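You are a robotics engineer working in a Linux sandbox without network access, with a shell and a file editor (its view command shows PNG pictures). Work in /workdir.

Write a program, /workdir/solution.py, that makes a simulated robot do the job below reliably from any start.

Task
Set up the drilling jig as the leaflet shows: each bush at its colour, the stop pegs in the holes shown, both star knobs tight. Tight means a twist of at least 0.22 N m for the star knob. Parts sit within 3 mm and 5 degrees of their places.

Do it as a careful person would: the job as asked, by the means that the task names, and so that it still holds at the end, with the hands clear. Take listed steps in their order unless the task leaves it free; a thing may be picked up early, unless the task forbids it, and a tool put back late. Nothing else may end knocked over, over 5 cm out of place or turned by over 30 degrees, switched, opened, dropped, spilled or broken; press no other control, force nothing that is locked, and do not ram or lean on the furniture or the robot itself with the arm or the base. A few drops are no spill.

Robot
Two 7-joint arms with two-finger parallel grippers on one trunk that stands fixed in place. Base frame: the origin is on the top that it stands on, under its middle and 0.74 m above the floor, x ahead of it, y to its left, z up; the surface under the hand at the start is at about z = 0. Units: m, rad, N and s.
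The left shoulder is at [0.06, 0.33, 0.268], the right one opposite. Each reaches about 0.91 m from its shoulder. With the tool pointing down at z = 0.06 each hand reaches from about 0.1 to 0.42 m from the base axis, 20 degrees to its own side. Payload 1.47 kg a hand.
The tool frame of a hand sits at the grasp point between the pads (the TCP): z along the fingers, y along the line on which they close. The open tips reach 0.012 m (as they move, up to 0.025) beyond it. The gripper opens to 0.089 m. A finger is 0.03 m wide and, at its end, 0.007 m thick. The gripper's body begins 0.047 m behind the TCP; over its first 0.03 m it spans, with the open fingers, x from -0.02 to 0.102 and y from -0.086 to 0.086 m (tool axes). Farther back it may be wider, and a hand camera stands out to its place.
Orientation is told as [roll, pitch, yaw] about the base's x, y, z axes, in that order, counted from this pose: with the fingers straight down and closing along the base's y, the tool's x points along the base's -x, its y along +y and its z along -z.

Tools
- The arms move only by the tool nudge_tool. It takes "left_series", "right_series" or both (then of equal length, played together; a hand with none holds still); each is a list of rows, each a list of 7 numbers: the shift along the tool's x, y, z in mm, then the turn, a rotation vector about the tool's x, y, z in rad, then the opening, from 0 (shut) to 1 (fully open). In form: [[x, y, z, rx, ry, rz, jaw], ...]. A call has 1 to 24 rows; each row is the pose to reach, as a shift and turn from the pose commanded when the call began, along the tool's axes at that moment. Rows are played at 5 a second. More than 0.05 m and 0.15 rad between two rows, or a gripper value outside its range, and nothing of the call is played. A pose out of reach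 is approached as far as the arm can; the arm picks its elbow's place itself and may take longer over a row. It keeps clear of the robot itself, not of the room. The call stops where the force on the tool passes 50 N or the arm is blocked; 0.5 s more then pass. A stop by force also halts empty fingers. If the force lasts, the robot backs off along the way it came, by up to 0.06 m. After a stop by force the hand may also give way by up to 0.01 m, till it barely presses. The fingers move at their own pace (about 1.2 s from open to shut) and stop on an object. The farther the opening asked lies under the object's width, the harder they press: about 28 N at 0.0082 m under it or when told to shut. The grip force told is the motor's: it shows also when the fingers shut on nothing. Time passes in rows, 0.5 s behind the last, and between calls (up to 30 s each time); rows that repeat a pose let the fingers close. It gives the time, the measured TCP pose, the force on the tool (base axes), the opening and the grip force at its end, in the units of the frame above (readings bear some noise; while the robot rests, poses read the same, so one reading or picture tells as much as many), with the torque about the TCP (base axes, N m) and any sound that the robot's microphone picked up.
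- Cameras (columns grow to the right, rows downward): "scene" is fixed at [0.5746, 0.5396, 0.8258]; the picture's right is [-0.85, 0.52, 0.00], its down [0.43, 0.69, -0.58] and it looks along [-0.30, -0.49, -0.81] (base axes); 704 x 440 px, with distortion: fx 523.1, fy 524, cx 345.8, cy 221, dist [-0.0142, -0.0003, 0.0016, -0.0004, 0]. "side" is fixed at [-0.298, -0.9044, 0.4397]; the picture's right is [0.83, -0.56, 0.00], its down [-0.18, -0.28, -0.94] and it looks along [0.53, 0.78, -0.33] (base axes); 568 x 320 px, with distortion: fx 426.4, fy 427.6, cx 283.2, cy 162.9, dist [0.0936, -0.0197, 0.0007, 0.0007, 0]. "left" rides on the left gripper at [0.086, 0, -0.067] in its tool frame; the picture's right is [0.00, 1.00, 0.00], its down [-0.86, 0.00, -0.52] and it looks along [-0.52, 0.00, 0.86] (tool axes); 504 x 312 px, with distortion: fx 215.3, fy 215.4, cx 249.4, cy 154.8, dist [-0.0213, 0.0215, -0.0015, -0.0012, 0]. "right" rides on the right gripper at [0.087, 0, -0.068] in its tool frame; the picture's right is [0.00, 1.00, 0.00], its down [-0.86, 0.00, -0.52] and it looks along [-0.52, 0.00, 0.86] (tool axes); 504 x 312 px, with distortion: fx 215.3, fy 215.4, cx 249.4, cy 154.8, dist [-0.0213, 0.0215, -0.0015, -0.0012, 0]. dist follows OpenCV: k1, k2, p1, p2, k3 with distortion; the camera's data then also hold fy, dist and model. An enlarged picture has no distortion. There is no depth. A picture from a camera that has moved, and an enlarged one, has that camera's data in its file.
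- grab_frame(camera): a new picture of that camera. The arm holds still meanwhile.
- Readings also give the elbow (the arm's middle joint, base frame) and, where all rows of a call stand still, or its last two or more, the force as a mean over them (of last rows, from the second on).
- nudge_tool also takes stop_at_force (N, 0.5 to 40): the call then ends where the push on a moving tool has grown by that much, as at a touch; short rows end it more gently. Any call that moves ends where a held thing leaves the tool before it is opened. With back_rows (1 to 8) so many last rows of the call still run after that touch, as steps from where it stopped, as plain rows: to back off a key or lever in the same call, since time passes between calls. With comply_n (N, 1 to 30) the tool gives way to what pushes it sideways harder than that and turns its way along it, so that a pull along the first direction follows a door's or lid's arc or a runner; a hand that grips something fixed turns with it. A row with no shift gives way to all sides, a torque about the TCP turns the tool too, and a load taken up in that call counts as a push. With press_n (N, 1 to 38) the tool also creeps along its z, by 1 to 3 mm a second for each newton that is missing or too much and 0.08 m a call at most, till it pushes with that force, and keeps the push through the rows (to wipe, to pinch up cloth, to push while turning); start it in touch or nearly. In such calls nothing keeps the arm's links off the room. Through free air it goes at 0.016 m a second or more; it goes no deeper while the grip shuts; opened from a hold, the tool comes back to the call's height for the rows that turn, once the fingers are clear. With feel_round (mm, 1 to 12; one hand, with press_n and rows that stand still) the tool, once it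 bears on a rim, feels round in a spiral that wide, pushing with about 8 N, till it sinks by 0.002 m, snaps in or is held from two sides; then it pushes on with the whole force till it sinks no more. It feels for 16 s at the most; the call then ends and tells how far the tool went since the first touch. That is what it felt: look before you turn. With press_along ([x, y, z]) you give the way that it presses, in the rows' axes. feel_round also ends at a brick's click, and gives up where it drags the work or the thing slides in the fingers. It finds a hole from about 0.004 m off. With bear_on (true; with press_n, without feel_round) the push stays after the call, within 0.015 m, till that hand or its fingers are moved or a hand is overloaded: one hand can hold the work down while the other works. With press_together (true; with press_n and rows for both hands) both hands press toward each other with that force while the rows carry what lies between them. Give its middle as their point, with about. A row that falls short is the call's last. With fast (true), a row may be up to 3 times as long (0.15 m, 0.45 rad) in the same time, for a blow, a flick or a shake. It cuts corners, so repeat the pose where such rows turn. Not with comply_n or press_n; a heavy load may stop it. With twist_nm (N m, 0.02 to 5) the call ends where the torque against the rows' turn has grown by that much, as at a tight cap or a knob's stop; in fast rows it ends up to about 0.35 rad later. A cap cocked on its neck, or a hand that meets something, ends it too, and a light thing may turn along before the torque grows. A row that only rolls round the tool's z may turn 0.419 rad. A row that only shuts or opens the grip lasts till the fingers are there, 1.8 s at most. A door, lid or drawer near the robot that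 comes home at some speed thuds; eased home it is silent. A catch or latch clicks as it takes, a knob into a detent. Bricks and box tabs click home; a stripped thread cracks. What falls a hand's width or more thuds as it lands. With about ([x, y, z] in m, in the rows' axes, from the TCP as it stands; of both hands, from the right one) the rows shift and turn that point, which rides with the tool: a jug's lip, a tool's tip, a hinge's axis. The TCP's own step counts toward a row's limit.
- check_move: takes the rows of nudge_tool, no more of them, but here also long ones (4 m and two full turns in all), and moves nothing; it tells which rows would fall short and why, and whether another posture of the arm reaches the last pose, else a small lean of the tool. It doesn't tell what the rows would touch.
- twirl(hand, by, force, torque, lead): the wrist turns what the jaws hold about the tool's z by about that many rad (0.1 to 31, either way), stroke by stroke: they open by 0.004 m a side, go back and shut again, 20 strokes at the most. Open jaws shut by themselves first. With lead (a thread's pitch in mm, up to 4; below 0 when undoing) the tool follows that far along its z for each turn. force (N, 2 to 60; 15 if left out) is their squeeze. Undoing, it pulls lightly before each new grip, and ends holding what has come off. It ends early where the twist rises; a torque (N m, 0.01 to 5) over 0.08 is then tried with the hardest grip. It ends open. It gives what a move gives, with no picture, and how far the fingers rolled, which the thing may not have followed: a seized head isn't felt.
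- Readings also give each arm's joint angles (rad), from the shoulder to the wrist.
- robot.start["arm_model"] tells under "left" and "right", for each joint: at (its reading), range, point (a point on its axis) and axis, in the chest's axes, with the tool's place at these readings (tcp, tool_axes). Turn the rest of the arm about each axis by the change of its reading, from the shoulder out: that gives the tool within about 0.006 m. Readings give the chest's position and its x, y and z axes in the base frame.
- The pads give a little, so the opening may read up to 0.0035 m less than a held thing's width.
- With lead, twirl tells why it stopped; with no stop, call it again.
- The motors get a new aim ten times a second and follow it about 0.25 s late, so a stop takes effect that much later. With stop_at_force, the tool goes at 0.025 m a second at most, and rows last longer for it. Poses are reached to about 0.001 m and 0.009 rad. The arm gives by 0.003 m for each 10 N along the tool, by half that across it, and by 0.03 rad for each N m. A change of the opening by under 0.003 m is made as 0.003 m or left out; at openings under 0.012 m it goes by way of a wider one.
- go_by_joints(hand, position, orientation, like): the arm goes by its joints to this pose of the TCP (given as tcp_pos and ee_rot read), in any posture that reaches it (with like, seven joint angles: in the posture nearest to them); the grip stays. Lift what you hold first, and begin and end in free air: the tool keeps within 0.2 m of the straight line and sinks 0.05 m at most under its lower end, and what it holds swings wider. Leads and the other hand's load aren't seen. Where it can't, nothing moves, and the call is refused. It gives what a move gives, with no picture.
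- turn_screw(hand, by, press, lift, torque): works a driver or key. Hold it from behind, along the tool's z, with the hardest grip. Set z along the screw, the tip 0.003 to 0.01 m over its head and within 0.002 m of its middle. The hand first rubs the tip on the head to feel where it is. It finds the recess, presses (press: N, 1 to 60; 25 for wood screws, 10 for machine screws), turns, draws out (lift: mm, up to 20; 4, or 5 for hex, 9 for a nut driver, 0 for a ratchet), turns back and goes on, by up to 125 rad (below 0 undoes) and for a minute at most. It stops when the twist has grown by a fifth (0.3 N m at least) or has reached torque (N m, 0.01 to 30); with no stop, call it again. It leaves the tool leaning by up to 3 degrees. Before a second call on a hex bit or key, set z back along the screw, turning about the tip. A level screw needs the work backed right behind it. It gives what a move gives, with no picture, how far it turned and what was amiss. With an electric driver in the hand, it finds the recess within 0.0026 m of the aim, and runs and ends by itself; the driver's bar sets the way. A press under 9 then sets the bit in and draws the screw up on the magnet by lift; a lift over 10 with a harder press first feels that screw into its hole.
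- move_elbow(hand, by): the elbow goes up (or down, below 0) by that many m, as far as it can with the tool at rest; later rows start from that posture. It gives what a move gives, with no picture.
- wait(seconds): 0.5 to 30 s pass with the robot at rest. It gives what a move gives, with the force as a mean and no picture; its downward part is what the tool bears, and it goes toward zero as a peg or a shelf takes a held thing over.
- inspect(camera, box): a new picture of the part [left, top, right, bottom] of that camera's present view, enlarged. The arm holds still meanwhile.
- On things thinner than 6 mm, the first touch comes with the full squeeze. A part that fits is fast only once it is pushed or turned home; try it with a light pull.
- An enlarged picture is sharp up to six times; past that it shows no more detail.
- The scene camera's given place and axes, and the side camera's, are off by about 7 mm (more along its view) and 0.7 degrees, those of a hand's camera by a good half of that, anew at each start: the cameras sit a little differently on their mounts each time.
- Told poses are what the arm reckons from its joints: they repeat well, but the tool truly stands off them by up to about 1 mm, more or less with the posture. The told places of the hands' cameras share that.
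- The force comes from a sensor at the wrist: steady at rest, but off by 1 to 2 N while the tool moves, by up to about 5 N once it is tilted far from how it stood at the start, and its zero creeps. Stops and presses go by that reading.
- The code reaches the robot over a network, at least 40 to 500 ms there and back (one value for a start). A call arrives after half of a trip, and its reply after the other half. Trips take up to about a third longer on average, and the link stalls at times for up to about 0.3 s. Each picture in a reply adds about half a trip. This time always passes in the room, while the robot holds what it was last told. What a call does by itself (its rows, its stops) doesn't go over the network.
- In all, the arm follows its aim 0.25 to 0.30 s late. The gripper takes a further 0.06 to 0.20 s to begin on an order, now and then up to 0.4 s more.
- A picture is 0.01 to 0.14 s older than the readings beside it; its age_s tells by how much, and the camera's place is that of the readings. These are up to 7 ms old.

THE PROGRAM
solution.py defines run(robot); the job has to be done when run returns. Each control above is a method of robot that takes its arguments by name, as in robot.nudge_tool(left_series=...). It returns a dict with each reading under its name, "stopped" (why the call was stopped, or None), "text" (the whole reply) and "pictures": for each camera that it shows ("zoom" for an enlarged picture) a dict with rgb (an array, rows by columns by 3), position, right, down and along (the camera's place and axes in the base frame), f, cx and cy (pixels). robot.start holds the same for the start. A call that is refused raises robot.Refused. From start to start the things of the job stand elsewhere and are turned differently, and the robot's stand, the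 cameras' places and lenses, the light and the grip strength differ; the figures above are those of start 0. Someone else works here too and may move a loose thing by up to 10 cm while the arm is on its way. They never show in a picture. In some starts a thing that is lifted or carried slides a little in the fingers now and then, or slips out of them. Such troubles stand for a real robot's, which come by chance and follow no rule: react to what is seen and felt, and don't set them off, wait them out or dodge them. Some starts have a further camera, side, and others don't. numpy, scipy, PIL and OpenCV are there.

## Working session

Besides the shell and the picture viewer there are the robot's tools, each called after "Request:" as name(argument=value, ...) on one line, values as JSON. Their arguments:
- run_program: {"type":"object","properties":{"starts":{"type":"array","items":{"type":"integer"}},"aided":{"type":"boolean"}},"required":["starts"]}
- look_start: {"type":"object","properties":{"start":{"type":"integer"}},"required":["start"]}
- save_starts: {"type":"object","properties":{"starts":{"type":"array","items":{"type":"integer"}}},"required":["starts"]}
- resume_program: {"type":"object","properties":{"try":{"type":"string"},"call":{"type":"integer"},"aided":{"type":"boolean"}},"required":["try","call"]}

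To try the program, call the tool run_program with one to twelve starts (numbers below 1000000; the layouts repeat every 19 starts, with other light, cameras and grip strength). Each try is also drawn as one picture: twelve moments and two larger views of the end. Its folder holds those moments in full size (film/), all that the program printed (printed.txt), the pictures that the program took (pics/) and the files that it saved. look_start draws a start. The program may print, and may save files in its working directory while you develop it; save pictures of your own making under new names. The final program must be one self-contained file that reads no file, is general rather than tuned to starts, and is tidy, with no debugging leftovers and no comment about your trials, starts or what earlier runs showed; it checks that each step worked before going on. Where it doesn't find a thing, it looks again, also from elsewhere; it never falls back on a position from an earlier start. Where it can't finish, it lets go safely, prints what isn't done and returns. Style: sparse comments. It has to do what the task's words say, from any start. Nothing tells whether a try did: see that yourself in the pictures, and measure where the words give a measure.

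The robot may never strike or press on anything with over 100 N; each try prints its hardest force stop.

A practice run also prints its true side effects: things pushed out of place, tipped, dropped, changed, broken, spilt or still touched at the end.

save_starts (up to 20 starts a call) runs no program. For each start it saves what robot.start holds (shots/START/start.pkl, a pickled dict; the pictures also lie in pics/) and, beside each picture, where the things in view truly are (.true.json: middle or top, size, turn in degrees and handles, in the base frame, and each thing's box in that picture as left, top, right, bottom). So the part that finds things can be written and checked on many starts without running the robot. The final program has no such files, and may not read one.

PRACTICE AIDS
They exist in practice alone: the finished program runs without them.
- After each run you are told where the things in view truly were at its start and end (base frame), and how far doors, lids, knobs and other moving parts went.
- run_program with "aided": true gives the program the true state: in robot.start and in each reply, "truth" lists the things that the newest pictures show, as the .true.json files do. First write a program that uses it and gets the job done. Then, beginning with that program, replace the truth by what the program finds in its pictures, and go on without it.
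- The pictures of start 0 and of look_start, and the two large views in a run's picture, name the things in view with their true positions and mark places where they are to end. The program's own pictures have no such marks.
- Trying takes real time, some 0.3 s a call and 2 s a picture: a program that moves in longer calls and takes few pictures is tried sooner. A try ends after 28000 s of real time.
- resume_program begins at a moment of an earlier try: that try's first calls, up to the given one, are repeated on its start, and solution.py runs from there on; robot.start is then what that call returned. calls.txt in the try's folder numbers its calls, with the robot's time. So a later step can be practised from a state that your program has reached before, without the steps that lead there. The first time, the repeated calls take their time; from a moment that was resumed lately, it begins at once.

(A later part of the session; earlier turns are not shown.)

```bash
cd /workdir && cat src/30_fit.py src/32_find.py
```

```text
# ---------------------------------------------------------------- fitting shapes to edges

def sample(image, pixels):
    p = np.asarray(pixels, np.float32)
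    flat = p.reshape(-1, 2)
    pad = -len(flat) % 1024 + 1024
    grid = np.vstack([flat, np.zeros((pad, 2), np.float32)]).reshape(-1, 1024, 2)
    out = cv2.remap(image, grid, None, cv2.INTER_LINEAR, borderMode=cv2.BORDER_REPLICATE)
    return out.reshape(-1, *image.shape[2:])[:len(flat)].reshape(p.shape[:-1] + image.shape[2:])


def smooth_of(view):
    if not hasattr(view, 'smooth'):
        view.smooth = cv2.GaussianBlur(view.rgb.astype(np.float32), (0, 0), 0.8)
    return view.smooth


def visible_edges(view, shape, T, screens=()):
    """Points in the part's frame, their pixels, the normals (toward a polygon's inside) and the dark sides."""
    eye = view.T[:3, 3]
    rows = shape.seen_from(apply(inv(T), eye))
    points = apply(T, rows[:, :3])
    pixels = view.project(points)
    keep = view.inside(pixels, 3) & ((points - eye) @ view.T[:3, 2] > 0.02)
    for s in (*screens, *view.screens):
        keep &= ~s.hides(eye, points, 0.6 * MM)
    tangent = unit(view.project(points + rows[:, 3:6] @ T[:3, :3].T * 1e-4) - pixels)
    normal = np.column_stack([tangent[:, 1], -tangent[:, 0]])
    return rows[keep, :3], pixels[keep], normal[keep], rows[keep, 6]


def edge_profiles(view, pixels, normal, dark, reach):
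    """Edge strength along each normal, at half-pixel offsets."""
    offsets = np.arange(-int(2 * reach) - 1, int(2 * reach) + 2) * 0.5
    line = pixels[:, None] + np.r_[offsets[0] - 1, offsets[0] - 0.5, offsets, offsets[-1] + 0.5,
                                   offsets[-1] + 1][:, None] * normal[:, None]
    side = np.column_stack([-normal[:, 1], normal[:, 0]])[:, None]
    colour = sum(sample(smooth_of(view), line + k * side) for k in (-1.2, 0, 1.2)) / 3
    step = colour[:, 4:] - colour[:, :-4]
    strength = np.linalg.norm(step, axis=-1) / np.sqrt(colour.mean(-1).mean(-1, keepdims=True) + 20)
    strength[step.sum(-1) * dark[:, None] > 0] *= 0.2
    return offsets, strength


def match_edges(view, pixels, normal, dark, reach):
    """Offset of the best edge along each normal, and a weight for it."""
    offsets, s = edge_profiles(view, pixels, normal, dark, reach)
    peaks = (s[:, 1:-1] >= s[:, :-2]) & (s[:, 1:-1] > s[:, 2:])
    merit = np.sqrt(s[:, 1:-1]) * peaks * np.exp(-0.7 * (offsets[1:-1] / reach) ** 2)
    i, n = merit.argmax(1) + 1, np.arange(len(s))
    a, b, c = s[n, i - 1], s[n, i], s[n, i + 1]
    offset = offsets[i] + 0.5 * np.clip(0.5 * (a - c) / np.minimum(a - 2 * b + c, -1e-6), -1, 1)
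    return offset, np.clip((b - 0.35) / 1.0, 0, 1) * (merit.max(1) > 0)


def moved_by(T, d, about=np.zeros(3)):
    R = turn(d[3:]) @ T[:3, :3]
    return pose(apply(T, about) + d[:3] - R @ about, R)


def scale_at(view, point):
    """Pixels per metre."""
    return view.f[0] / max((point - view.T[:3, 3]) @ view.T[:3, 2], 0.03)


def fit(views, shape, T, slack, reach, screens=(), axes=np.eye(3)):
    """Refines a pose. slack: its prior spread in mm and degrees along the given axes; reach: search width in m.

    Returns the pose and the share of the visible edges that were found where it puts them."""
    slack = np.array(slack, float) * ([MM] * 3 + [np.pi / 180] * 3)
    basis = np.kron(np.eye(2), axes)[:, slack > 0] * slack[slack > 0]
    x = np.zeros(basis.shape[1])
    for shrink in (1, 0.7, 0.45, 0.25, 0.12, 0, 0):
        found = []
        for view in views:
            now = moved_by(T, basis @ x, shape.middle)
            points, pixels, normal, dark = visible_edges(view, shape, now, screens)
            if len(points):
                width = np.clip(reach * shrink * scale_at(view, now[:3, 3]), 2.0, 60)
                offset, weight = match_edges(view, pixels, normal, dark, width)
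                found.append((view, points, pixels + offset[:, None] * normal, normal, weight, np.full(len(points), width)))
        if not found:
            return T, 0.0
        weight, width = (np.concatenate([f[k] for f in found]) for k in (4, 5))

        def misses(x):
            now = moved_by(T, basis @ x, shape.middle)
            return np.concatenate([((v.project(apply(now, p)) - u) * n).sum(1) for v, p, u, n, _, _ in found])

        r = misses(x)
        J = np.column_stack([(misses(x + e * 1e-3) - r) / 1e-3 for e in np.eye(len(x))])
        step = np.zeros(len(x))
        for soft in (0.6, 0.4, 0.3, 0.25, 0.25):
            w = weight / (1 + ((r + J @ step) / (soft * width)) ** 2) ** 2 / (0.4 * width + 0.7) ** 2
            step = -np.linalg.solve(J.T @ (J * w[:, None]) + np.eye(len(x)), J.T @ (w * r) + x)
        x = x + step
    hits = weight * np.exp(-0.5 * ((r + J @ step) / 1.0) ** 2)
    return moved_by(T, basis @ x, shape.middle), float(hits.sum() / max(len(hits), 20))
# ---------------------------------------------------------------- finding shapes by paint and edges

# Relative to the bench top: log(R/G), log(B/G), the darkest and the brightest log level; then spread and most glare.
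PAINTS = {'bench': (0, 0, -1.5, 0.2, 0.035, 0.2), 'beech': (0.01, -0.14, 0.2, 0.9, 0.04, 0.35),
          'pine': (-0.09, -0.11, 0.25, 1.0, 0.04, 0.3), 'birch': (-0.12, 0.06, 0.35, 1.2, 0.035, 0.5),
          'grey': (-0.25, 0.19, -0.4, 1.4, 0.06, 0), 'black': (-0.24, 0.19, -1.4, 0.25, 0.075, 0),
          'brass': (0.08, -0.8, -1.2, 1.0, 0.14, 0.45), 'yellow': (-0.07, -0.75, -0.4, 1.1, 0.08, 0.55),
          'red': (0.55, 0.06, -0.8, 0.8, 0.08, 0.55), 'green': (-0.62, -0.17, -0.8, 0.8, 0.08, 0.55),
          'blue': (-0.6, 0.52, -0.8, 0.8, 0.07, 0.45)}
GLARE = np.array([-0.26, 0.21])
LOOK_ALIKE = [('pine', 'birch'), ('brass', 'yellow'), ('grey', 'black')]


def tones_of(view):
    logs = np.log(smooth_of(view) + 8)
    return np.dstack([logs[..., 0] - logs[..., 1], logs[..., 2] - logs[..., 1], logs.mean(-1)])


def bench_hue(view):
    """The bench's hue in this camera, from a picture that shows much of it."""
    pixels = np.stack(np.meshgrid(np.arange(2, view.width, 4), np.arange(2, view.height, 4)), -1).reshape(-1, 2)
    x, y, _ = view.on_level(pixels, 0).T
    tones = tones_of(view)[pixels[:, 1], pixels[:, 0]][(x > 0) & (x < 0.62) & (np.abs(y) < 0.55)]
    mode = np.array([0.28, -0.22, 4.45])
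    for width in (2, 1.5, 1, 1, 0.7, 0.7):
        weights = np.exp(-0.5 * (((tones - mode) / (width * np.array([0.06, 0.06, 0.25]))) ** 2).sum(1)) + 1e-12
        mode = weights @ tones / weights.sum()
    return mode[:2]


def paint_map(view, paint):
    """How likely each pixel is to show this paint."""
    def likeness(name):
        *hue, low, high, spread, glare = PAINTS[name]
        off, way, level = tones[..., :2] - np.float32(hue), np.float32(GLARE - hue), tones[..., 2]
        off -= np.clip(off @ way / (way @ way + 1e-6), -0.5 * glare, glare)[..., None] * way
        return np.exp(-0.5 * (((off / spread) ** 2).sum(-1) + ((level - np.clip(level, low, high)) / 0.15) ** 2))

    if paint not in view.maps:
        tones = tones_of(view) - np.r_[view.hue, 0].astype(np.float32)
        levels = tones[..., 2][np.linalg.norm(tones[..., :2], axis=-1) < 0.035]
        tones[..., 2] -= np.median(levels) if len(levels) > 4000 else 4.3
        like = {name: likeness(name) for name in PAINTS}
        for name in PAINTS:
            kin = next((group for group in LOOK_ALIKE if name in group), (name,))
            others = np.max([like[other] for other in PAINTS if other not in kin], axis=0)
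            view.maps[name] = (like[name] / (like[name] + others + 0.04)).astype(np.float16)
    return view.maps[paint]


def edge_map(view, blur):
    """The colour gradient's tensor (xx, xy, yy) at a blur in pixels."""
    blur = round(max(blur, 0.9), 1)
    if blur not in view.maps:
        image = cv2.GaussianBlur(view.rgb.astype(np.float32), (0, 0), blur)
        gx, gy = (cv2.Sobel(image, -1, *d) * blur / 8 / np.sqrt(image.mean(-1, keepdims=True) + 20) for d in ((1, 0), (0, 1)))
        view.maps[blur] = np.dstack([(gx * gx).sum(-1), (gx * gy).sum(-1), (gy * gy).sum(-1)]).astype(np.float32)
    return view.maps[blur]


def uncovered(view, solids):
    """A mask of the pixels that show none of these solids."""
    mask = np.zeros((view.height, view.width), np.uint8)
    mask[2:-2, 2:-2] = 1
    for s in solids:
        corners = s.surface(0.02)
        corners = corners[(corners - view.T[:3, 3]) @ view.T[:3, 2] > 0.01]
        if len(corners):
            cv2.fillConvexPoly(mask, cv2.convexHull(np.clip(view.project(corners), -9000, 9000).astype(np.int32)), 0)
    return mask


def look_up(view, image, points):
    """An image's values at these points, and whether they are in the picture and not behind a finger."""
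    if not hasattr(view, 'free'):
        view.free = uncovered(view, view.screens)
    pixels = np.clip(view.project(points) + 0.5, 0, [view.width - 1, view.height - 1]).astype(int)
    return image[pixels[..., 1], pixels[..., 0]], view.free[pixels[..., 1], pixels[..., 0]]


def painted(view, shape, T, shifts=np.zeros((1, 3))):
    """The share of a shape's faces that show its paint, for each shift of its pose."""
    points, weights = shape.faces_seen(T, view.T[:3, 3])
    values, seen = look_up(view, paint_map(view, shape.paint), points + shifts[:, None])
    return (values * seen) @ weights / np.maximum(seen @ weights, 0.7 * weights.sum() + 1e-9)


def outlined(view, shape, T, shifts, step):
    """How well a shape's edges lie on the picture's, to within a step, for each shift of its pose."""
    rows = shape.seen_from(apply(inv(T), view.T[:3, 3]))
    rows = rows[::len(rows) // 90 + 1]
    points = apply(T, rows[:, :3])
    tx, ty = unit(view.project(points + rows[:, 3:6] @ T[:3, :3].T * 1e-4) - view.project(points)).T
    tensor, seen = look_up(view, edge_map(view, 0.55 * step * scale_at(view, apply(T, shape.middle))), points + shifts[:, None])
    xx, xy, yy = np.moveaxis(tensor, -1, 0)
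    along = np.maximum(xx * tx * tx + 2 * xy * tx * ty + yy * ty * ty, 0)
    across = np.maximum(np.sqrt(np.maximum(xx + yy - along, 0)) - np.sqrt(along), 0)
    return (across / (across + 0.5) * seen).sum(1) / np.maximum(seen.sum(1), 0.7 * len(rows))


def guesses(view, kind, spots, step):
    """(merit, pose, stance) of the best places for a part among the spots under its middle, best first."""
    shape, centre, found = SHAPES[kind], spots.mean(0), []
    for stance, rests in enumerate(RESTS[kind]):
        own = []
        for rest in rests:
            T = shifted(rest, centre)
            paint = painted(view, shape, T, spots - centre)
            keep = np.argsort(-paint)[:60 if shape.radius < 0.05 else 1500]
            keep = keep[paint[keep] > max(0.15, 0.6 * paint.max())]
            if len(keep):
                merit = outlined(view, shape, T, spots[keep] - centre, step) * np.sqrt(paint[keep])
                own.append((merit.max(), shifted(rest, spots[keep[merit.argmax()]]), stance))
        own.sort(key=lambda g: -g[0])
        found += own[:1] + [g for g in own if between(g[1], own[0][1])[1] > 0.3][:1]
    return sorted(found, key=lambda g: -g[0])


def grid(centre, half_x, half_y, step):
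    x, y = np.meshgrid(np.arange(-half_x, half_x + 1e-9, step), np.arange(-half_y, half_y + 1e-9, step), indexing='ij')
    return np.stack([centre[0] + x, centre[1] + y, 0 * x], -1)


def step_for(kind):
    return float(np.clip(SHAPES[kind].radius / 14, 0.003, 0.008))


def scan(view, kind, spots, known):
    """Guesses for each patch of the part's paint in a wide picture. spots: a grid on what the part may rest on."""
    shape, step = SHAPES[kind], step_for(kind)
    tops = spots + Z * apply(RESTS[kind][0][0], shape.hull[np.abs(shape.solids[0].distance(shape.hull)) < 1e-4])[:, 2].max()
    paint, seen = look_up(view, paint_map(view, shape.paint) * cv2.erode(uncovered(view, known), None), tops)
    paint = ndimage.gaussian_filter(paint.astype(float) * seen * ((tops - view.T[:3, 3]) @ view.T[:3, 2] > 0.05), 1.3)
    likely, found = paint > 0.25, []
    while likely.any() and len(found) < 14:
        best = spots[np.unravel_index(np.argmax(paint * likely), paint.shape)]
        near = np.linalg.norm((spots - best)[..., :2], axis=-1) < 1.3 * shape.radius
        found.append(guesses(view, kind, spots[near & ndimage.binary_dilation(likely)], step)[:1])
        likely &= ~near
    return [g for one in found for g in one]


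def level_axes(T):
    """Upright axes whose y lies along the part's y, or across a part that has tipped."""
    y = unit(np.cross(Z, T[:3, 2]) if abs(T[2, 2]) < 0.9 else T[:3, 1] * [1, 1, 0])
    return np.column_stack([np.cross(y, Z), y, Z])


def judge(views, kind, T, reach, height=0.0, screens=()):
    """A resting part's fitted pose, and a score for its edges and its paint. height: how unsure that is, in mm."""
    shape, tipped = SHAPES[kind], abs(T[2, 2]) < 0.9
    slack = (reach / MM, reach / MM, height, 4 * (kind == 'fence'), 3 * (tipped and kind not in ('fence', 'riser')),
             0 if kind in ROUND and not tipped else 5)
    T, edges = fit(views, shape, T, slack, reach, screens, level_axes(T))
    return T, edges * np.sqrt(min(1.0, 1.5 * max(painted(view, shape, T)[0] for view in views)))
```

```bash
cd /workdir && cat src/40_eyes.py
```

```text
# ---------------------------------------------------------------- looking round

COUNTS = {'holder': 1, 'bar': 1, 'washer': 2, 'fence': 1, 'riser': 2, 'knob': 2, **dict.fromkeys(BORES, 1), 'peg': 2}
RIVALS = ('yellow', 'peg', 'knob', 'washer')
SEEN, SURE = 0.42, 0.66


def cube(point, half):
    return point + half * np.array(list(itertools.product((-1, 1), repeat=3)))


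def calibrate(views, T):
    """The camera's error on its mount and the plate's pose, from pictures of the plate taken from all round."""
    shape, mount = SHAPES['plate'], np.eye(4)

    def changed(x):
        return mount @ pose(x[:3] * MM, turn(x[3:6] * MM)), moved_by(T, np.r_[x[6:8], 0, 0, 0, x[8]] * MM)

    def misses(x):
        tried, plate = changed(x)
        out = [x * 0.02]
        for view, points, pixels, normal, weight in found:
            view.mount = tried
            out.append(((view.project(apply(plate, points)) - pixels) * normal).sum(1) * weight)
        return np.concatenate(out)

    for reach in (0.008, 0.003, 0.001, 0.001):
        found = []
        for view in views:
            view.mount = mount
            points, pixels, normal, dark = visible_edges(view, shape, fit([view], shape, T, (5, 5, 5, 0.3, 0.3, 1), reach)[0])
            if len(points):
                offset, weight = match_edges(view, pixels, normal, dark, 2.0)
                found.append((view, points, pixels + offset[:, None] * normal, normal, weight))
        best = least_squares(misses, np.zeros(9), loss='soft_l1', f_scale=0.5)
        mount, T = changed(best.x)
    return mount, T, np.median(np.abs(best.fun))


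def marks_of(view, T):
    """The bar's pose with its colour marks toward its -x, their order from its +y, and how plainly they show."""
    readings = []
    for way in (T, T @ flat_pose(0, 0, 0, np.pi)):
        points = apply(way, np.array([[(x, y + dy, 14) for x in (-16, -14) for dy in (-7, 0, 7)] for _, y in BUSH_HOLES]) * MM)
        shares = {c: np.prod(look_up(view, paint_map(view, c), points), axis=0).mean(1) for c in BORES}
        readings += [(np.mean([shares[c][i] for i, c in enumerate(order)]), order, way) for order in itertools.permutations(BORES)]
    best, second = sorted(readings, key=lambda r: -r[0])[:2]
    return best[2], best[1], best[0] - second[0]


class Eyes:
    """Finds the things on the bench and keeps the room's list of them."""

    def __init__(self, room):
        self.room, self.wide = room, []

    def overview(self, arm, point, distances=(0.36, 0.44, 0.3), **options):
        if not any(self.room.go_to_see(arm, point, d, **options) for d in distances):
            return None
        view = arm.look()
        if arm.hue is None:
            arm.hue = view.hue = bench_hue(view)
        return view

    def find_plate(self):
        room = self.room
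        for y, arm in itertools.product((0.0, 0.15, -0.15), room.arms[::-1]):
            view = self.overview(arm, np.array([0.28, y, 0]), (0.48, 0.54))
            found = scan(view, 'plate', grid((0.3, 0.05), 0.2, 0.4, step_for('plate')), []) if view else []
            for _, T, _ in sorted(found, key=lambda g: -g[0])[:2]:
                T, score = judge([view], 'plate', T, 0.012, 5)
                if score > 0.55:
                    room.plate = Thing('plate', flat_pose(*T[:2, 3], 0, yaw_of(T)), score)
                    room.things.append(room.plate)
                    return
        raise Trouble('the base plate was not found')

    def learn_camera(self, arm):
        room, plate, views = self.room, self.room.plate, []
        self.overview(arm, plate.middle - 0.08 * X)
        for distance in (1.0, 1.3):
            for yaw, pitch, d, y in ((0, 0.2, 0.19, 0.08), (0, 0.2, 0.19, -0.08), (1.57, 0, 0.22, 0), (1.57, 0.54, 0.34, 0),
                                     (3.14, 0.3, 0.19, 0.08), (3.14, 0.3, 0.19, -0.08), (-1.57, 0, 0.22, 0), (-1.57, 0.5, 0.3, 0)):
                if room.go_to_see(arm, apply(plate.T, [0, y, PLATE_TOP * MM]), d * distance,
                                  lambda back, R: abs(wrap(yaw_of(R) - np.pi - yaw)), pitches=(pitch,)):
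                    views.append(arm.look(apply(plate.T, plate.shape.hull * 1.05)))
            if len(views) >= 5:
                arm.align(views)
                arm.mount, arm.plate, miss = calibrate(views, plate.T)
                log('calibrated', arm.side, len(views), arm.mount[:3, 3] * 1e3, np.degrees(turn_of(arm.mount[:3, :3])), arm.plate[:3, 3] * 1e3, np.degrees(yaw_of(arm.plate)), miss)
                if miss < 0.6:
                    plate.T = arm.plate
                    return
        raise Trouble(f'the {arm.side} camera could not be lined up with the plate')

    def find_leaflet(self):
        room = self.room
        for (y, x), arm in itertools.product(((0, -0.5), (0.08, -0.3), (-0.08, -0.65)), room.by_nearness(room.plate.middle)):
            view = self.overview(arm, apply(room.plate.T, [0.22, y, 0.14]), (0.4, 0.46), pitches=(0.0, -0.2),
                                 cost=lambda back, R: np.linalg.norm(back - [x, 0, 0.85]), screened=False)
            spots = grid(apply(room.plate.T, [0.23, 0, 0]), 0.1, 0.18, 0.008).reshape(-1, 3)
            for _, T, _ in guesses(view, 'leaflet', spots, 0.008) if view else []:
                T, score = judge([view], 'leaflet', T, 0.012)
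                log('leaflet', apply(T, [0.0965, 0, 0]), np.degrees(yaw_of(T)) - 90, score)
                if score > 0.5:
                    room.leaflet = T
                    return
        raise Trouble('the leaflet was not found')

    def read_leaflet(self):
        """The holes that the leaflet's view from above shows pegs in."""
        room, expected = self.room, self.room.leaflet @ PLAN
        for (x, distance), arm in itertools.product(((-0.6, 0.3), (-0.4, 0.36), (-0.75, 0.42)), room.by_nearness(expected[:3, 3])):
            if room.go_to_see(arm, expected[:3, 3], distance, lambda back, R: np.linalg.norm(back - [x, 0, 0.8]), pitches=(0.0, -0.2)):
                view = arm.look(apply(expected, SHAPES['plan'].hull * 1.4))
                T, score = fit([view], SHAPES['plan'], expected, (6, 6, 3, 1, 1, 2), 0.009, axes=expected[:3, :3])
                discs = np.array([ring(4, 0, hole, n=8)[:, :3] for hole in PEG_HOLES]) * PLAN_SCALE
                tones, seen = look_up(view, tones_of(view), apply(T, discs))
                blueness = tones[..., 1].mean(1)
                order = np.argsort(blueness)
                log('plan', score, (inv(expected) @ T)[:3, 3] * 1e3, blueness)
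                if score > 0.6 and seen.all() and blueness[order[2]] - blueness[order[1]] > 0.15:
                    return [PEG_HOLES[i] for i in sorted(order[:2])]
        raise Trouble('the leaflet could not be read')

    def slabs(self):
        return [t.solids()[0] for t in self.room.things if t.kind in ('plate', 'holder') or (t.kind == 'bar' and t.fitted)]

    def ground(self, spots):
        """The spots, raised to about where a part would rest on a slab or in its holes."""
        spots = np.array(spots)
        for slab in self.slabs():
            over = slab.distance(spots * [1, 1, 0] + Z * slab.T[2, 3]) < 0
            spots[over, 2] = np.maximum(spots[over, 2], slab.T[2, 3] + slab.half[2] - 0.007)
        return spots

    def sinking(self, kind, T):
        """How far a part lies above the surface, or the seat in a hole, that it is nearest to."""
        middle, levels = apply(T, SHAPES[kind].middle), [0.0, STAND_HEIGHTS.get(kind, 0) * MM]
        for slab in self.slabs():
            if slab.distance(np.r_[middle[:2], slab.T[2, 3]]) < 0.01:
                top = slab.T[2, 3] + slab.half[2]
                levels += [top, top - SHANKS.get(kind, 0) * MM * (T[2, 2] > 0.95)]
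        return min(apply(T, SHAPES[kind].hull)[:, 2].min() - np.array(levels), key=abs)

    def refine(self, views, kind, T, reach, without=()):
        screens = self.room.low(without) + self.room.tall() + self.room.bases
        T, score = judge(views, kind, T, reach, 8, screens)
        above, ray = self.sinking(kind, T), apply(T, SHAPES[kind].middle) - views[-1].T[:3, 3]
        shown, whole = (len(visible_edges(views[-1], SHAPES[kind], T, s)[0]) for s in (screens, ()))
        plainness = min(1.0, 2 * shown / max(whole, 1))
        if above < 4 * MM:
            rested, again = judge(views, kind, shifted(T, -ray * above / ray[2]), 1.5 * MM, 0, screens)
            if again > 0.85 * score or above < -1.5 * MM:
                return rested, again * plainness
        return T, 0.9 * score * plainness

    def is_free(self, kind, T, without=()):
        room, middle = self.room, apply(T, SHAPES[kind].middle)
        solids = room.low(without) + room.tall() + room.bases + room.fixtures() * (kind not in STAND_HEIGHTS)
        return clearance(middle[None], solids) > (-1 if kind == 'washer' else 4) * MM

    def identify(self, view, kinds, point, radius, without=()):
        """The part, of one of these kinds, that a close picture shows near the point; or None."""
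        found = []
        for kind in kinds:
            step = max(step_for(kind) * 0.55, radius / 16)
            spots = self.ground(grid(point, radius, radius, step)).reshape(-1, 3)
            tried = guesses(view, kind, spots, step)
            for merit, T, _ in [g for g in tried if g[0] > 0.7 * tried[0][0]][:6]:
                T, score = self.refine([view], kind, T, 2 * step, without)
                log('      tried', kind, round(merit, 2), round(score, 2), apply(T, SHAPES[kind].middle) * 1e3, round(np.degrees(tilt_of(T))))
                score *= 1.0 if T[2, 2] > 0.9 else 0.88
                if score > SEEN and self.is_free(kind, T, without):
                    found.append(Thing(kind, T, score))
        best = max(found, key=lambda t: t.score, default=None)
        if best and best.kind == 'bar':
            best.T, best.marks, plain = marks_of(view, best.T)
            log('marks', best.marks, plain)
            return best if plain > 0.12 else None
        return best

    def come_close(self, point, radius, aside):
        """The arm whose camera now looks at the point from near by, or None."""
        for arm, distance in itertools.product(self.room.by_nearness(point), np.array([0.19, 0.3, 0.42]) + radius):
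            outward = turn(Z * aside) @ unit((point - arm.base) * [1, 1, 0])
            if self.room.go_to_see(arm, point, distance, lambda back, R: abs(back[2] - 0.9) - 0.3 * back @ outward,
                                   pitches=(-0.25, 0.0, 0.2, 0.4)):
                return arm
        return None

    def examine(self, kind, point, aside=0.0):
        """Takes a close look at a place where a part of this kind may be."""
        radius = SHAPES[kind].radius
        arm = self.come_close(point, radius, aside)
        return arm and self.identify(arm.look(cube(point, 0.85 * radius + 0.018)), RIVALS if kind in RIVALS else (kind,),
                                     point, 0.02 + 0.1 * radius)

    def look_again(self, arm, thing):
        """Brings a part's pose up to date from where the hand hovers. Returns how far it has shifted and turned."""
        was, radius = thing.T, thing.shape.radius
        view = arm.look(cube(thing.middle, 0.85 * radius + 0.012))
        T, score = self.refine([view], thing.kind, was, 3 * MM, [thing])
        if score < min(0.85 * thing.score, SURE):
            other = self.identify(view, (thing.kind,), thing.middle, 0.025, [thing])
            if other and other.score > score + 0.05:
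                T, score = other.T, other.score
        log('again', thing.kind, round(score, 2), (T - was)[:3, 3] * 1e3, round(np.degrees(between(was, T)[1]), 1))
        if score < SEEN:
            raise Trouble(f'the {thing.name} is no longer where it was')
        thing.T = T
        return between(was, T)

    def survey(self, turn_by=0.0):
        """Wide pictures of the whole bench."""
        self.wide = []
        for arm, side in zip(self.room.arms, (1, -1)):
            for x, y in ((-0.19, 0.14), (0.1, 0.14), (0.12, 0.45), (-0.19, 0.45)):
                point = apply(self.room.plate.T, [x, side * y, 0])
                self.glance(arm, np.maximum(point, [0.15, -9, 0]), turn_by)

    def glance(self, arm, point, turn_by=0.0):
        outward = turn(Z * turn_by) @ unit((point - arm.base) * [1, 1, 0])
        view = self.overview(arm, point, cost=lambda back, R: 1 - back[2] + 0.15 * R[:, 0] @ -outward)
        self.wide += [view] * bool(view)
        return view

    def candidates(self, kind):
        room, found = self.room, []
        (near, far), (right, left) = BENCH
        spots = apply(room.plate.T, grid(((near + far) / 2, 0), (far - near) / 2, left, step_for(kind)))
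        spots = self.ground(spots)
        known = room.low(room.all_of('plate') + room.all_of('holder')) + room.bases + POLE + room.card()
        known += room.fixtures() * (kind not in STAND_HEIGHTS)
        for view in self.wide:
            found += [(merit, apply(T, SHAPES[kind].middle)) for merit, T, _ in scan(view, kind, spots, known) if self.is_free(kind, T)]
        best = []
        for merit, point in sorted(found, key=lambda f: -f[0]):
            if merit > 0.2 and all(np.linalg.norm(point - other) > 0.012 + 0.3 * SHAPES[kind].radius for _, other in best):
                best.append((merit, point))
        log('candidates', kind, [(round(m, 2), (p * 1e3).round().tolist()) for m, p in best[:5]])
        return [point for _, point in best]

    def missing(self):
        return [kind for kind, count in COUNTS.items() if len(self.room.all_of(kind)) < count]

    def note(self, thing):
        room = self.room
        room.things.append(thing)
        log('FOUND', thing.kind, round(thing.score, 2), thing.middle * 1e3, 'tilt', round(np.degrees(tilt_of(thing.T))), 'yaw', round(np.degrees(yaw_of(thing.T))))
        if thing.kind == 'bar' and abs(thing.T[2, 3] - STAND_HEIGHTS['bar'] * MM) < 0.003 and 'bar' not in room.stands:
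            room.stands['bar'] = [s.moved(thing.T) for s in BAR_REST]
        pair = [t.T[:3, 3] for t in room.all_of('washer') if abs(t.T[2, 3] - 0.022) < 0.003]
        if thing.kind == 'washer' and len(pair) == 2:
            at = flat_pose(*np.mean(pair, axis=0)[:2], 0, np.arctan2(*(pair[1] - pair[0])[1::-1]))
            room.stands['washer'] = [s.moved(at) for s in WASHER_STAND]

    def confirmed(self, thing, aside, enough):
        """A doubtful find, or a part on its side, counts once a look from elsewhere agrees with it."""
        def is_plain(found):
            return found.score > SURE and abs(found.T[2, 2]) > 0.9

        if thing is None or is_plain(thing):
            return thing
        for turn_by in (1.7, -1.7)[:1 + (thing.score > SURE)]:
            again = self.examine(thing.kind, thing.middle, aside + turn_by)
            if again and is_plain(again):
                return again
            if again and again.kind == thing.kind and np.linalg.norm(again.middle - thing.middle) < 0.006 \
                    and thing.score + again.score > 2 * enough:
                return max(thing, again, key=lambda t: t.score)
        return None

    def pursue(self, aside=0.0, enough=0.53):
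        """Follows up the wide pictures for each kind that is short."""
        for kind in self.missing():
            for point in self.candidates(kind)[:6] if kind in self.missing() else []:
                if kind in self.missing() and clearance(point[None], self.room.low()) > -2 * MM * (kind != 'washer'):
                    thing = self.confirmed(self.examine(kind, point, aside), aside, enough)
                    if thing and thing.kind in self.missing():
                        self.note(thing)

    def take_stock(self, near=None):
        """Looks for the parts that are short, first round a place where one was lost."""
        for turn_by in (0.0, 2.0) if near is not None else ():
            if self.missing():
                self.wide = []
                any(self.glance(arm, near * [1, 1, 0], turn_by) for arm in self.room.by_nearness(near))
                self.pursue(turn_by)
        for turn_by, enough in ((0.0, 0.53), (1.4, 0.5), (-1.4, 0.45)):
            if self.missing():
                self.survey(turn_by)
                self.pursue(turn_by, enough)
```

```bash
cd /workdir && cat src/50_grips.py src/52_hands.py
```

```text
# ---------------------------------------------------------------- grips

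# Per kind, in mm: width between the pads, height of the grip on the part, and its depths from the tips, best first.
HOLDS = {'fence': (18, 27, 9, 4), 'riser': (36, 22, 12, 5), 'bar': (38, 7, 6, 4), 'washer': (24, 1.25, 3.25, 1.8, 0.3),
         'knob': (35, 18.5, 9.5, 4), 'peg': (22, 23, 6.5, 3), **dict.fromkeys(BORES, (22, 20, 4.8, 3))}
TURNS = {'fence': 2, 'bar': 1, 'riser': 4, 'knob': 6}
# In mm above its seat: where a part first meets what it goes into or onto, and where the fingers may let go of it.
ENTRIES = {'riser': STUD_TOP - PLATE_TOP, 'bar': STUD_TOP - 48, 'washer': STUD_TOP - BAR_TOP,
           'knob': STUD_TOP - BAR_TOP - 2.5, **SHANKS}
EARLY = {'fence': 4, 'washer': 7, 'peg': 7, **dict.fromkeys(BORES, 7)}
REGRIP_COST, PASS_COST, SHIFT_COST = 1.6, 3.5, 5.5
ROLLS = (-0.13, 0.13, -0.26, 0.26)


class Grip:
    """A tool pose in the part's frame. The part's point centre lies deep from the tips and across from the pads' middle.

    With roll the pads come down askew to the part's faces, and turn it square as they close."""

    def __init__(self, cost, width, R, centre, deep, across=0.0, roll=0.0):
        self.cost, self.width = cost + 6 * abs(roll), width * MM
        self.T, self.squared = (pose(np.array(centre) * MM - r @ [across * MM, 0, tip_reach(self.width) - deep * MM], r)
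                                for r in (R @ turn(X * roll), R))


def lean_of(grasp):
    """The angle between the tool's axis and the part's."""
    return np.pi - tilt_of(grasp)


def variants(kind, T):
    n = TURNS.get(kind, 24)
    return [T @ flat_pose(0, 0, 0, 2 * np.pi * k / n) for k in range(n)]


def upper_grips(kind):
    """Grips that leave the part's underside free."""
    width, height, *depths = HOLDS[kind]
    leans = [0.0] + [s * lean for lean in (0.15, 0.3, 0.45, 0.65, 0.9) for s in (-1, 1)]
    offsets = {'riser': (0, -8, 8, -15, 15), 'fence': (0,), 'bar': (0,)}.get(kind, (0, -8, 8))
    yaws = {'fence': (np.pi / 2,), 'bar': (np.pi / 2, -np.pi / 2)}.get(kind, (0.0,))
    places = (0, -25, 25, -50, 50) if kind in ('fence', 'bar') else (0,)
    slants = [(lean, 0.0) for lean in leans] + [(0.0, roll) for roll in ROLLS if kind == 'fence']
    return [Grip(2 * abs(lean) + abs(across) / 35 + abs(along) / 45 + 0.4 * depths.index(deep),
                 width, tool_down(yaw, lean), (0, along, height), deep, across, roll)
            for (lean, roll), across, yaw, along, deep in itertools.product(slants, offsets, yaws, places, depths)]


def lower_grips(kind):
    """Grips on a part that has tipped, which leave its top free for the other hand."""
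    if kind == 'fence':
        return [Grip(0.3 * abs(lean) + abs(along) / 60, width, R @ turn(Z * flip) @ turn(Y * lean), (0, along, height), 5, roll=roll)
                for width, R, height in ((24, turn(Y * np.pi / 2) @ turn(Z * np.pi / 2), 25), (18, turn(Z * np.pi / 2), 17))
                for flip in (0, np.pi) for along in (-25, 25, -55, 55) for lean in (0, -0.3, 0.3) for roll in (0, *ROLLS)]
    if kind in ('bar', 'washer'):
        return []
    width, height, deep = {'riser': (36, 7, 8), 'knob': (18.5, 5, 5)}.get(kind, (16, 5, 5))
    grips = [Grip(abs(lean) + abs(across) / 20, width, turn(Y * lean), (0, 0, height), deep, across)
             for lean in (0, -0.3, 0.3, -0.6, 0.6) for across in (0, -8, 8, -12, 12)]
    return grips + [Grip(abs(lean - 1.45), width, tool_down(0, s * lean), (0, 0, height), deep, s * across)
                    for s in (-1, 1) for lean, across in ((1.34, 10), (1.57, 10), (1.9, 10), (2.2, 10))]


def shifting_grips(kind):
    """Grips on a short part that has tipped and lies against something, only to carry it into the open."""
    if kind in ('fence', 'bar', 'washer'):
        return []
    (width, height, *_), length = HOLDS[kind], SHAPES[kind].hull[:, 2].max() / MM
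    end_to_end = turn(X * np.pi / 2) @ turn(Y * np.pi / 2)
    grips = [Grip(abs(across) / 20, length, turn(Z * lean) @ end_to_end @ turn(Z * flip), (0, 0, length / 2), 5, across)
             for lean in ((0,) if kind in ROUND else (0, -0.3, 0.3, 0.52)) for flip in (0, np.pi) for across in (0, -7, 7, -11, 11)]
    return grips + [Grip(abs(across) / 20, width, tool_down(0, side * lean), (0, 0, height), 4, across)
                    for side in (-1, 1) for lean in (1.25, 1.57, 1.9, 2.2, 2.8) for across in (0, -8, 8, -13, 13)]


GRIPS = {kind: sorted(upper_grips(kind), key=lambda grip: grip.cost) for kind in HOLDS}
PASSES = {kind: lower_grips(kind) for kind in HOLDS}
SHIFTS = {kind: shifting_grips(kind) for kind in HOLDS}


def hand_room(T, gap, solids):
    """Free space round the hand at a pose and on its way there; the body counts as needing 5 mm more."""
    fingers, least = finger_points(round(gap / MM)), 0.012
    for at in (T, backed(T, 0.02), backed(T, 0.05), shifted(T, Z * 0.02)):
        least = min(clearance(apply(at, fingers), solids, least), clearance(apply(at, HAND_POINTS), solids, least + 0.005) - 0.005)
        if least < 0:
            break
    return least


class Planner:
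    """Chooses the arm, the grip and the places for a part."""

    def __init__(self, room):
        self.room, self.chance = room, np.random.default_rng(0)

    def stands(self, arm, poses, tool, gaps, without):
        """(cost, part's pose, opening) for those of the part's poses at which the arm can hold it so, best first."""
        room, likely, sure = self.room, [], []
        for T in poses:
            at = T @ tool
            _, radius, _, lean_x, lean_y, twist = arm.polar(at)
            lean = np.hypot(lean_x, lean_y)
            if abs(twist) < 2.7 and lean < 1.15 and radius < 0.76 and room.keeps_off_bases(arm, at) \
                    and min(apply(at, finger_points(round(gaps[0] / MM)))[:, 2].min() + 4.3 * MM, apply(at, HAND_POINTS)[:, 2].min()) > 5 * MM:
                likely.append((0.5 * lean + 0.1 * (twist / 2) ** 4 + 2 * max(0.0, radius - 0.45), T))
        solids = [s for s in room.solids([without])[1:] if s.distance(poses[0][:3, 3]) < 0.3] if likely else []
        for least, T in sorted(likely, key=lambda option: option[0]) + [(np.inf, None)]:
            sure.sort(key=lambda option: option[0])
            while sure and sure[0][0] < least + 0.05:
                option = sure.pop(0)
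                if all(room.posture(arm, backed(option[1] @ tool, by)) is not None for by in (0.0, 0.05)):
                    yield option
            if T is not None:
                free = [(hand_room(T @ tool, gap, solids), gap) for gap in gaps]
                sure += sorted((least + 1.2 * np.exp(-f / 0.002) + 30 * (max(gaps) - gap), T, gap) for f, gap in free if f > 0.7 * MM)[:1]

    def picks(self, arm, thing, grip, T=None):
        return self.stands(arm, variants(thing.kind, thing.T if T is None else T), grip.T,
                           (grip.width + 0.008, grip.width + 0.014), thing)

    def places(self, arm, thing, tool, width, T):
        return self.stands(arm, variants(thing.kind, T), tool, (width + 0.006,), thing)

    def seats(self, arm, thing, tool, width, goal):
        """Ways to put the part in its seat with this grasp. A knob has to be held squarely, to be turned."""
        off_axis = np.hypot(*inv(tool)[:2, 3]) > 2.5 * MM and thing.kind == 'knob'
        if off_axis or lean_of(tool) > (0.05 if thing.kind == 'knob' else 0.52):
            return iter(())
        return self.places(arm, thing, tool, width, shifted(goal, Z * EARLY.get(thing.kind, 0) * MM))

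    def plans(self, thing, goal, whim):
        """(arm, grip, part's pose, opening) to take a part by, best first; whim is how far chance may change their order."""
        found = []
        for grip in GRIPS[thing.kind]:
            if sum(plan[0] < grip.cost + 0.1 - whim for plan in found) >= 5:
                break
            for arm in self.room.arms:
                picks = list(itertools.islice(self.picks(arm, thing, grip), 2))
                if picks:
                    then = next(self.seats(arm, thing, grip.squared, grip.width, goal), (REGRIP_COST,))[0]
                    found += [(grip.cost + cost + then, arm, grip, T, gap) for cost, T, gap in picks]
        for extra, grips in ((PASS_COST, PASSES), (SHIFT_COST, SHIFTS)) if tilt_of(thing.T) > 0.6 else ():
            for grip, arm in itertools.product(grips[thing.kind] * (len(found) < 6 or whim > 0.7), self.room.arms):
                found += [(extra + grip.cost + cost, arm, grip, T, gap)
                          for cost, T, gap in itertools.islice(self.picks(arm, thing, grip), 2)]
        found.sort(key=lambda plan: plan[0] + whim * self.chance.random())
        log('plans', thing.kind, len(found), ' | '.join(f'{c:.2f} {a.side[0]} g{g.cost:.2f} lean{lean_of(g.T):.2f} gap{gap * 1e3:.0f} r{a.polar(T @ g.T)[1]:.3f} tw{a.polar(T @ g.T)[5]:.1f}' for c, a, g, T, gap in found[:3]))
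        return [plan[1:] for plan in found]

    def resting_places(self, arm, goal):
        """Free places on the bench for the held part, upright or as it lay; with a goal, such as it can go on there from."""
        thing, room = arm.held, self.room
        tilt = tilt_of(arm.origin) if lean_of(arm.grasp) > 1.1 else 0.0
        rests = min(RESTS[thing.kind][::-1], key=lambda poses: abs(tilt_of(poses[0]) - tilt))
        solids = room.solids()[1:]
        spots = grid((0.3, 0), 0.16, 0.52, 0.02).reshape(-1, 3)
        spots = spots[np.abs(spots[:, 1] - room.plate.T[1, 3]) < 0.53]
        free = np.min([s.distance(spots + Z * 0.005) for s in solids], axis=0) - min(thing.shape.radius, 0.03)
        cost = 30 * np.maximum(0.06 - free, 0) + np.linalg.norm(spots - arm.T[:3, 3], axis=1)
        tips = apply(inv(arm.grasp), finger_points(round(arm.gap / MM)))
        lift = 0.0 if tilt else max(0.0, 1.5 * MM - tips[:, 2].min())

        def leads_on(T, other):
            if tilt:
                return any(next(self.picks(other, thing, grip, T), None) for grip in PASSES[thing.kind] if grip.cost < 0.5)
            return any(next(self.picks(other, thing, grip, T), None) and next(self.seats(other, thing, grip.T, grip.width, goal), None)
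                       for grip in GRIPS[thing.kind][:14])

        for spot, rest in itertools.product(spots[np.argsort(cost)[:360:3]] if lift < 0.01 else (), rests[::len(rests) // 6 + 1]):
            T = shifted(rest, spot + Z * lift)
            if clearance(np.vstack([s.surface(0.01) for s in thing.solids(T)]), solids) > 0.02:
                place = next(self.places(arm, thing, inv(arm.grasp), arm.gap, T), None)
                if place and (goal is None or any(leads_on(shifted(place[1], -Z * lift), other) for other in room.arms)):
                    yield place[1]

    def meetings(self, giver, taker):
        """(part's pose in the air, taker's tool in the part's frame, its width) for a hand-over."""
        thing, room, give = giver.held, self.room, inv(giver.grasp)
        hand = [s.moved(give) for s in HAND_BODY + finger_solids(giver.gap) + finger_solids(giver.gap + 0.012)]
        options = []
        for grip in GRIPS[thing.kind]:
            for T in variants(thing.kind, np.eye(4))[::3 if thing.kind in ROUND else 1] if lean_of(grip.T) < 0.01 else ():
                free = hand_room(T @ grip.T, grip.width + 0.012, hand)
                if free > 1.5 * MM:
                    options.append((0.5 * grip.cost + 2 * np.exp(-free / 0.005), T @ grip.T, grip.width))
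        solids, across = room.solids(), unit(taker.base - giver.base)
        for _, take, width in sorted(options, key=lambda option: option[0])[:8]:
            apart = unit(give[:3, 2] - take[:3, 2])
            down = unit(np.cross(apart, np.cross(give[:3, 2] + take[:3, 2] + 0.05 * give[:3, 0], apart)))
            for roll, point in itertools.product((0, -0.5, 0.5, 1.57, -1.57, 3.14), ((0.3, 0, 0.3), (0.36, 0, 0.38))):
                R = np.column_stack([across, -Z, np.cross(across, -Z)]) @ np.array([apart, down, np.cross(apart, down)])
                T = pose(point, turn(Y * roll) @ R)
                if all(clearance(apply(at, HAND_POINTS), solids) > 0.04 and room.posture(arm, at) is not None
                       for arm, tool in ((giver, give), (taker, take)) for at in (T @ tool, backed(T @ tool, 0.08))):
                    yield T, take, width
                    break
# ---------------------------------------------------------------- taking and carrying

IN_HAND = np.array([3, 0.7, 3, 1, 5, 1])


def corners_of(thing, T=None, grow=1.25):
    points = apply(thing.T if T is None else T, thing.shape.hull)
    middle = (points.min(0) + points.max(0)) / 2
    return middle + (points - middle) * grow


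def hover_for(thing):
    return 0.12 if thing.shape.radius > 0.05 else 0.07


class Hands:
    """Takes parts, passes them from hand to hand and sets them down."""

    def __init__(self, room, eyes):
        self.room, self.eyes, self.planner = room, eyes, Planner(room)

    def pick(self, thing, goal, whim):
        """The arm that now holds the part; None if the part has shifted, so that the grip has to be chosen anew."""
        room = self.room
        for arm, grip, T, gap in self.planner.plans(thing, goal, whim)[:10]:
            if room.travel(arm, backed(T @ grip.T, hover_for(thing))) and arm.reaches([T @ grip.T]):
                break
        else:
            raise Trouble(f'no grip on the {thing.name} can be reached')
        arm.set_gap(gap + 0.02)
        tool = inv(thing.T) @ T @ grip.T
        distance, angle = self.eyes.look_again(arm, thing)
        if distance > 2.5 * MM or angle > 0.07:
            return None
        at = thing.T @ tool
        tips = apply(shifted(at, -Z * 2 * MM), finger_points(round(gap / MM)))
        flat = thing.kind == 'washer' and clearance(tips, room.solids([thing])) < 0.0
        self.close_on(arm, thing, at, grip.width, gap, 2 * MM * flat)
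        arm.origin, arm.grip, arm.grasp = thing.T, grip, inv(grip.squared) @ grip.T @ arm.grasp
        thing.T = arm.T @ arm.grasp
        self.note_hold(arm)
        on_jig = room.plate.solids()[0].distance(thing.middle * [1, 1, 0]) < 1e-6
        up = shifted(arm.aim, Z * (0.022 + ENTRIES[thing.kind] * MM * on_jig))
        if arm.follow([up], step=0.01, stop_at_force=35) or arm.follow([backed(arm.aim, 0.04)], step=0.02):
            raise Trouble(f'the {thing.name} could not be lifted')
        return arm

    def close_on(self, arm, thing, at, width, gap, beyond=0.0):
        """beyond: how far the fingertips feel on for the surface under a thin part."""
        arm.opening = gap
        arm.follow([at], step=0.01, stop_at_force=5)
        if between(arm.T, at)[0] > 3 * MM:
            raise Trouble(f'the fingers met something on their way to the {thing.name}')
        if beyond:
            arm.follow([shifted(at, -Z * 2 * beyond)], step=0.5 * MM, stop_at_force=2)
        arm.set_gap(0.0)
        if abs(arm.gap - width) > 4 * MM:
            arm.set_gap(gap)
            raise Trouble(f'the fingers missed the {thing.name}')
        arm.held, arm.width, arm.grasp, arm.bias = thing, width, inv(arm.T) @ thing.T, np.zeros(3)

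    def note_hold(self, arm):
        """Sees how the closing fingers have centred and turned the part, and notes how it looks there."""
        thing = arm.held
        view = arm.look(corners_of(thing))
        axes, back = view.tool[:3, :3], inv(view.tool)
        T, score = fit([view], thing.shape, thing.T, (2, 3, 0.1, 1.5, 1.5, 4), 3 * MM, axes=axes)
        if score > 0.3:
            free, better = fit([view], thing.shape, T, IN_HAND, 2 * MM, axes=axes)
            free = back @ free
            was, now = (apply(back @ at, thing.shape.middle) for at in (thing.T, T))
            log('hold', thing.kind, round(score, 2), round(better, 2), (now - was) * 1e3, np.degrees(turn_of((back @ T)[:3, :3] @ arm.grasp[:3, :3].T)))
            doubt = np.array([0.5, 0, 9]) * MM
            middle = now - np.clip(now - was, -doubt, doubt)
            arm.grasp = free if better > score + 0.15 else shifted(free, middle - apply(free, thing.shape.middle))
            arm.bias = (free - arm.grasp)[:3, 3]

    def has_slid(self, arm):
        """Measures the part in the fingers anew."""
        thing, was = arm.held, arm.grasp
        if arm.is_empty:
            raise Trouble(f'the {thing.name} has left the fingers')
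        view = arm.look(corners_of(thing, arm.T @ was, 1.25 + 0.01 / thing.shape.radius))
        tries = [(0, 0, 0, 1)] + [(x, z, angle, 1.5) for x, z, angle in itertools.product((-6, 0, 6), (0, 6), (-0.25, 0, 0.25))]
        best, most = None, 0.0
        for x, z, angle, wide in tries:
            start = shifted(moved_by(was, np.r_[x * MM, 0, z * MM, 0, angle, 0], apply(inv(was), Z * 0.018)), arm.bias)
            T, score = fit([view], thing.shape, view.tool @ start, wide * IN_HAND, wide * 3 * MM, axes=view.tool[:3, :3])
            if score > most + 0.03:
                best, most = T, score
            if most > 0.55:
                break
        if most < 0.3:
            raise Trouble(f'the {thing.name} is not to be seen in the fingers')
        now = shifted(inv(view.tool) @ best, -arm.bias)
        middle = apply(was, thing.shape.middle)
        moved, ray = apply(now, thing.shape.middle) - middle, unit(middle - arm.camera[:3, 3])
        log('held', thing.kind, round(most, 2), moved * 1e3, np.degrees(turn_of(now[:3, :3] @ was[:3, :3].T)), 'across', round(np.linalg.norm(np.cross(moved, ray)) * 1e3, 2), 'along', round(moved @ ray * 1e3, 2))
        slid = np.linalg.norm(np.cross(moved, ray)) > 0.7 * MM or abs(moved @ ray) > 3 * MM or between(was, now)[1] > 0.043
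        if slid:
            arm.grasp = now
        return slid

    def let_go(self, arm, T):
        thing = arm.held
        arm.set_gap(arm.width + 0.007)
        arm.held, thing.T = None, T
        top = backed(arm.aim, 0.03)
        if arm.follow([top], step=0.01, stop_at_force=6):
            arm.set_gap(arm.width + 0.014)
            if arm.follow([top], step=0.01, stop_at_force=6):
                raise Trouble(f'the fingers caught on something beside the {thing.name}')
        arm.follow([backed(arm.aim, hover_for(thing) - 0.03)])
        arm.set_gap(arm.width + 0.03)

    def set_down(self, arm, goal=None):
        """Sets the held part on a free place on the bench, or else puts it back where it was taken from."""
        thing, room = arm.held, self.room
        free = (T for onward in (goal, None) for T in itertools.islice(self.planner.resting_places(arm, onward), 4))
        for T in itertools.chain(free, [arm.origin] * (arm.origin is not None)):
            if room.travel(arm, shifted(T @ inv(arm.grasp), Z * 0.06)) and arm.reaches([T @ inv(arm.grasp)]):
                self.has_slid(arm)
                at = T @ inv(arm.grasp)
                arm.follow([shifted(at, Z * 0.004)], step=0.01, stop_at_force=4) \
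                    or arm.follow([shifted(at, -Z * 0.004)], step=0.001, stop_at_force=2.5)
                log('>> set down', (arm.T - at)[:3, 3] * 1e3)
                if arm.T[2, 3] < at[2, 3] + 0.003:
                    return self.let_go(arm, T if T is arm.origin else shifted(T, -Z * apply(T, thing.shape.hull)[:, 2].min()))
                arm.follow([shifted(arm.aim, Z * 0.06)])
        raise Trouble(f'there is no place to set the {thing.name} down')

    def lower_and_let_go(self, arm):
        arm.follow([shifted(arm.aim, -Z * arm.aim[2, 3])], step=0.01, stop_at_force=3)
        self.let_go(arm, arm.T @ arm.grasp)

    def hand_over(self, giver):
        """Passes the held part to the other hand, which takes it from its top."""
        room, thing, taker = self.room, giver.held, self.room.other(giver)
        for T, take, width in itertools.islice(self.planner.meetings(giver, taker), 6):
            if (room.travel(giver, T @ inv(giver.grasp)) and room.travel(taker, backed(T @ take, 0.08), alone=False)
                    and taker.reaches([T @ take])):
                break
        else:
            raise Trouble(f'the hands find no way to pass the {thing.name}')
        taker.set_gap(width + 0.03)
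        self.has_slid(giver)
        thing.T = giver.T @ giver.grasp
        views = [arm.look(corners_of(thing, grow=1.5)) for arm in (giver, taker)]
        views[1].screens += [s.moved(giver.T) for s in finger_solids(giver.gap)]
        thing.T, score = fit(views, thing.shape, thing.T, (2, 2, 2, 2, 2, 2), 3 * MM)
        log('meeting', round(score, 2), (thing.T - giver.T @ giver.grasp)[:3, 3] * 1e3, np.degrees(turn_of(thing.T[:3, :3] @ (giver.T @ giver.grasp)[:3, :3].T)))
        if score < 0.3:
            raise Trouble(f'the {thing.name} is not to be seen between the hands')
        self.close_on(taker, thing, thing.T @ take, width, width + 0.012)
        giver.set_gap(giver.width + 0.012)
        giver.held = taker.origin = taker.grip = None
        giver.follow([backed(giver.aim, 0.08)], step=0.01, stop_at_force=8)
        self.note_hold(taker)
        return taker
```

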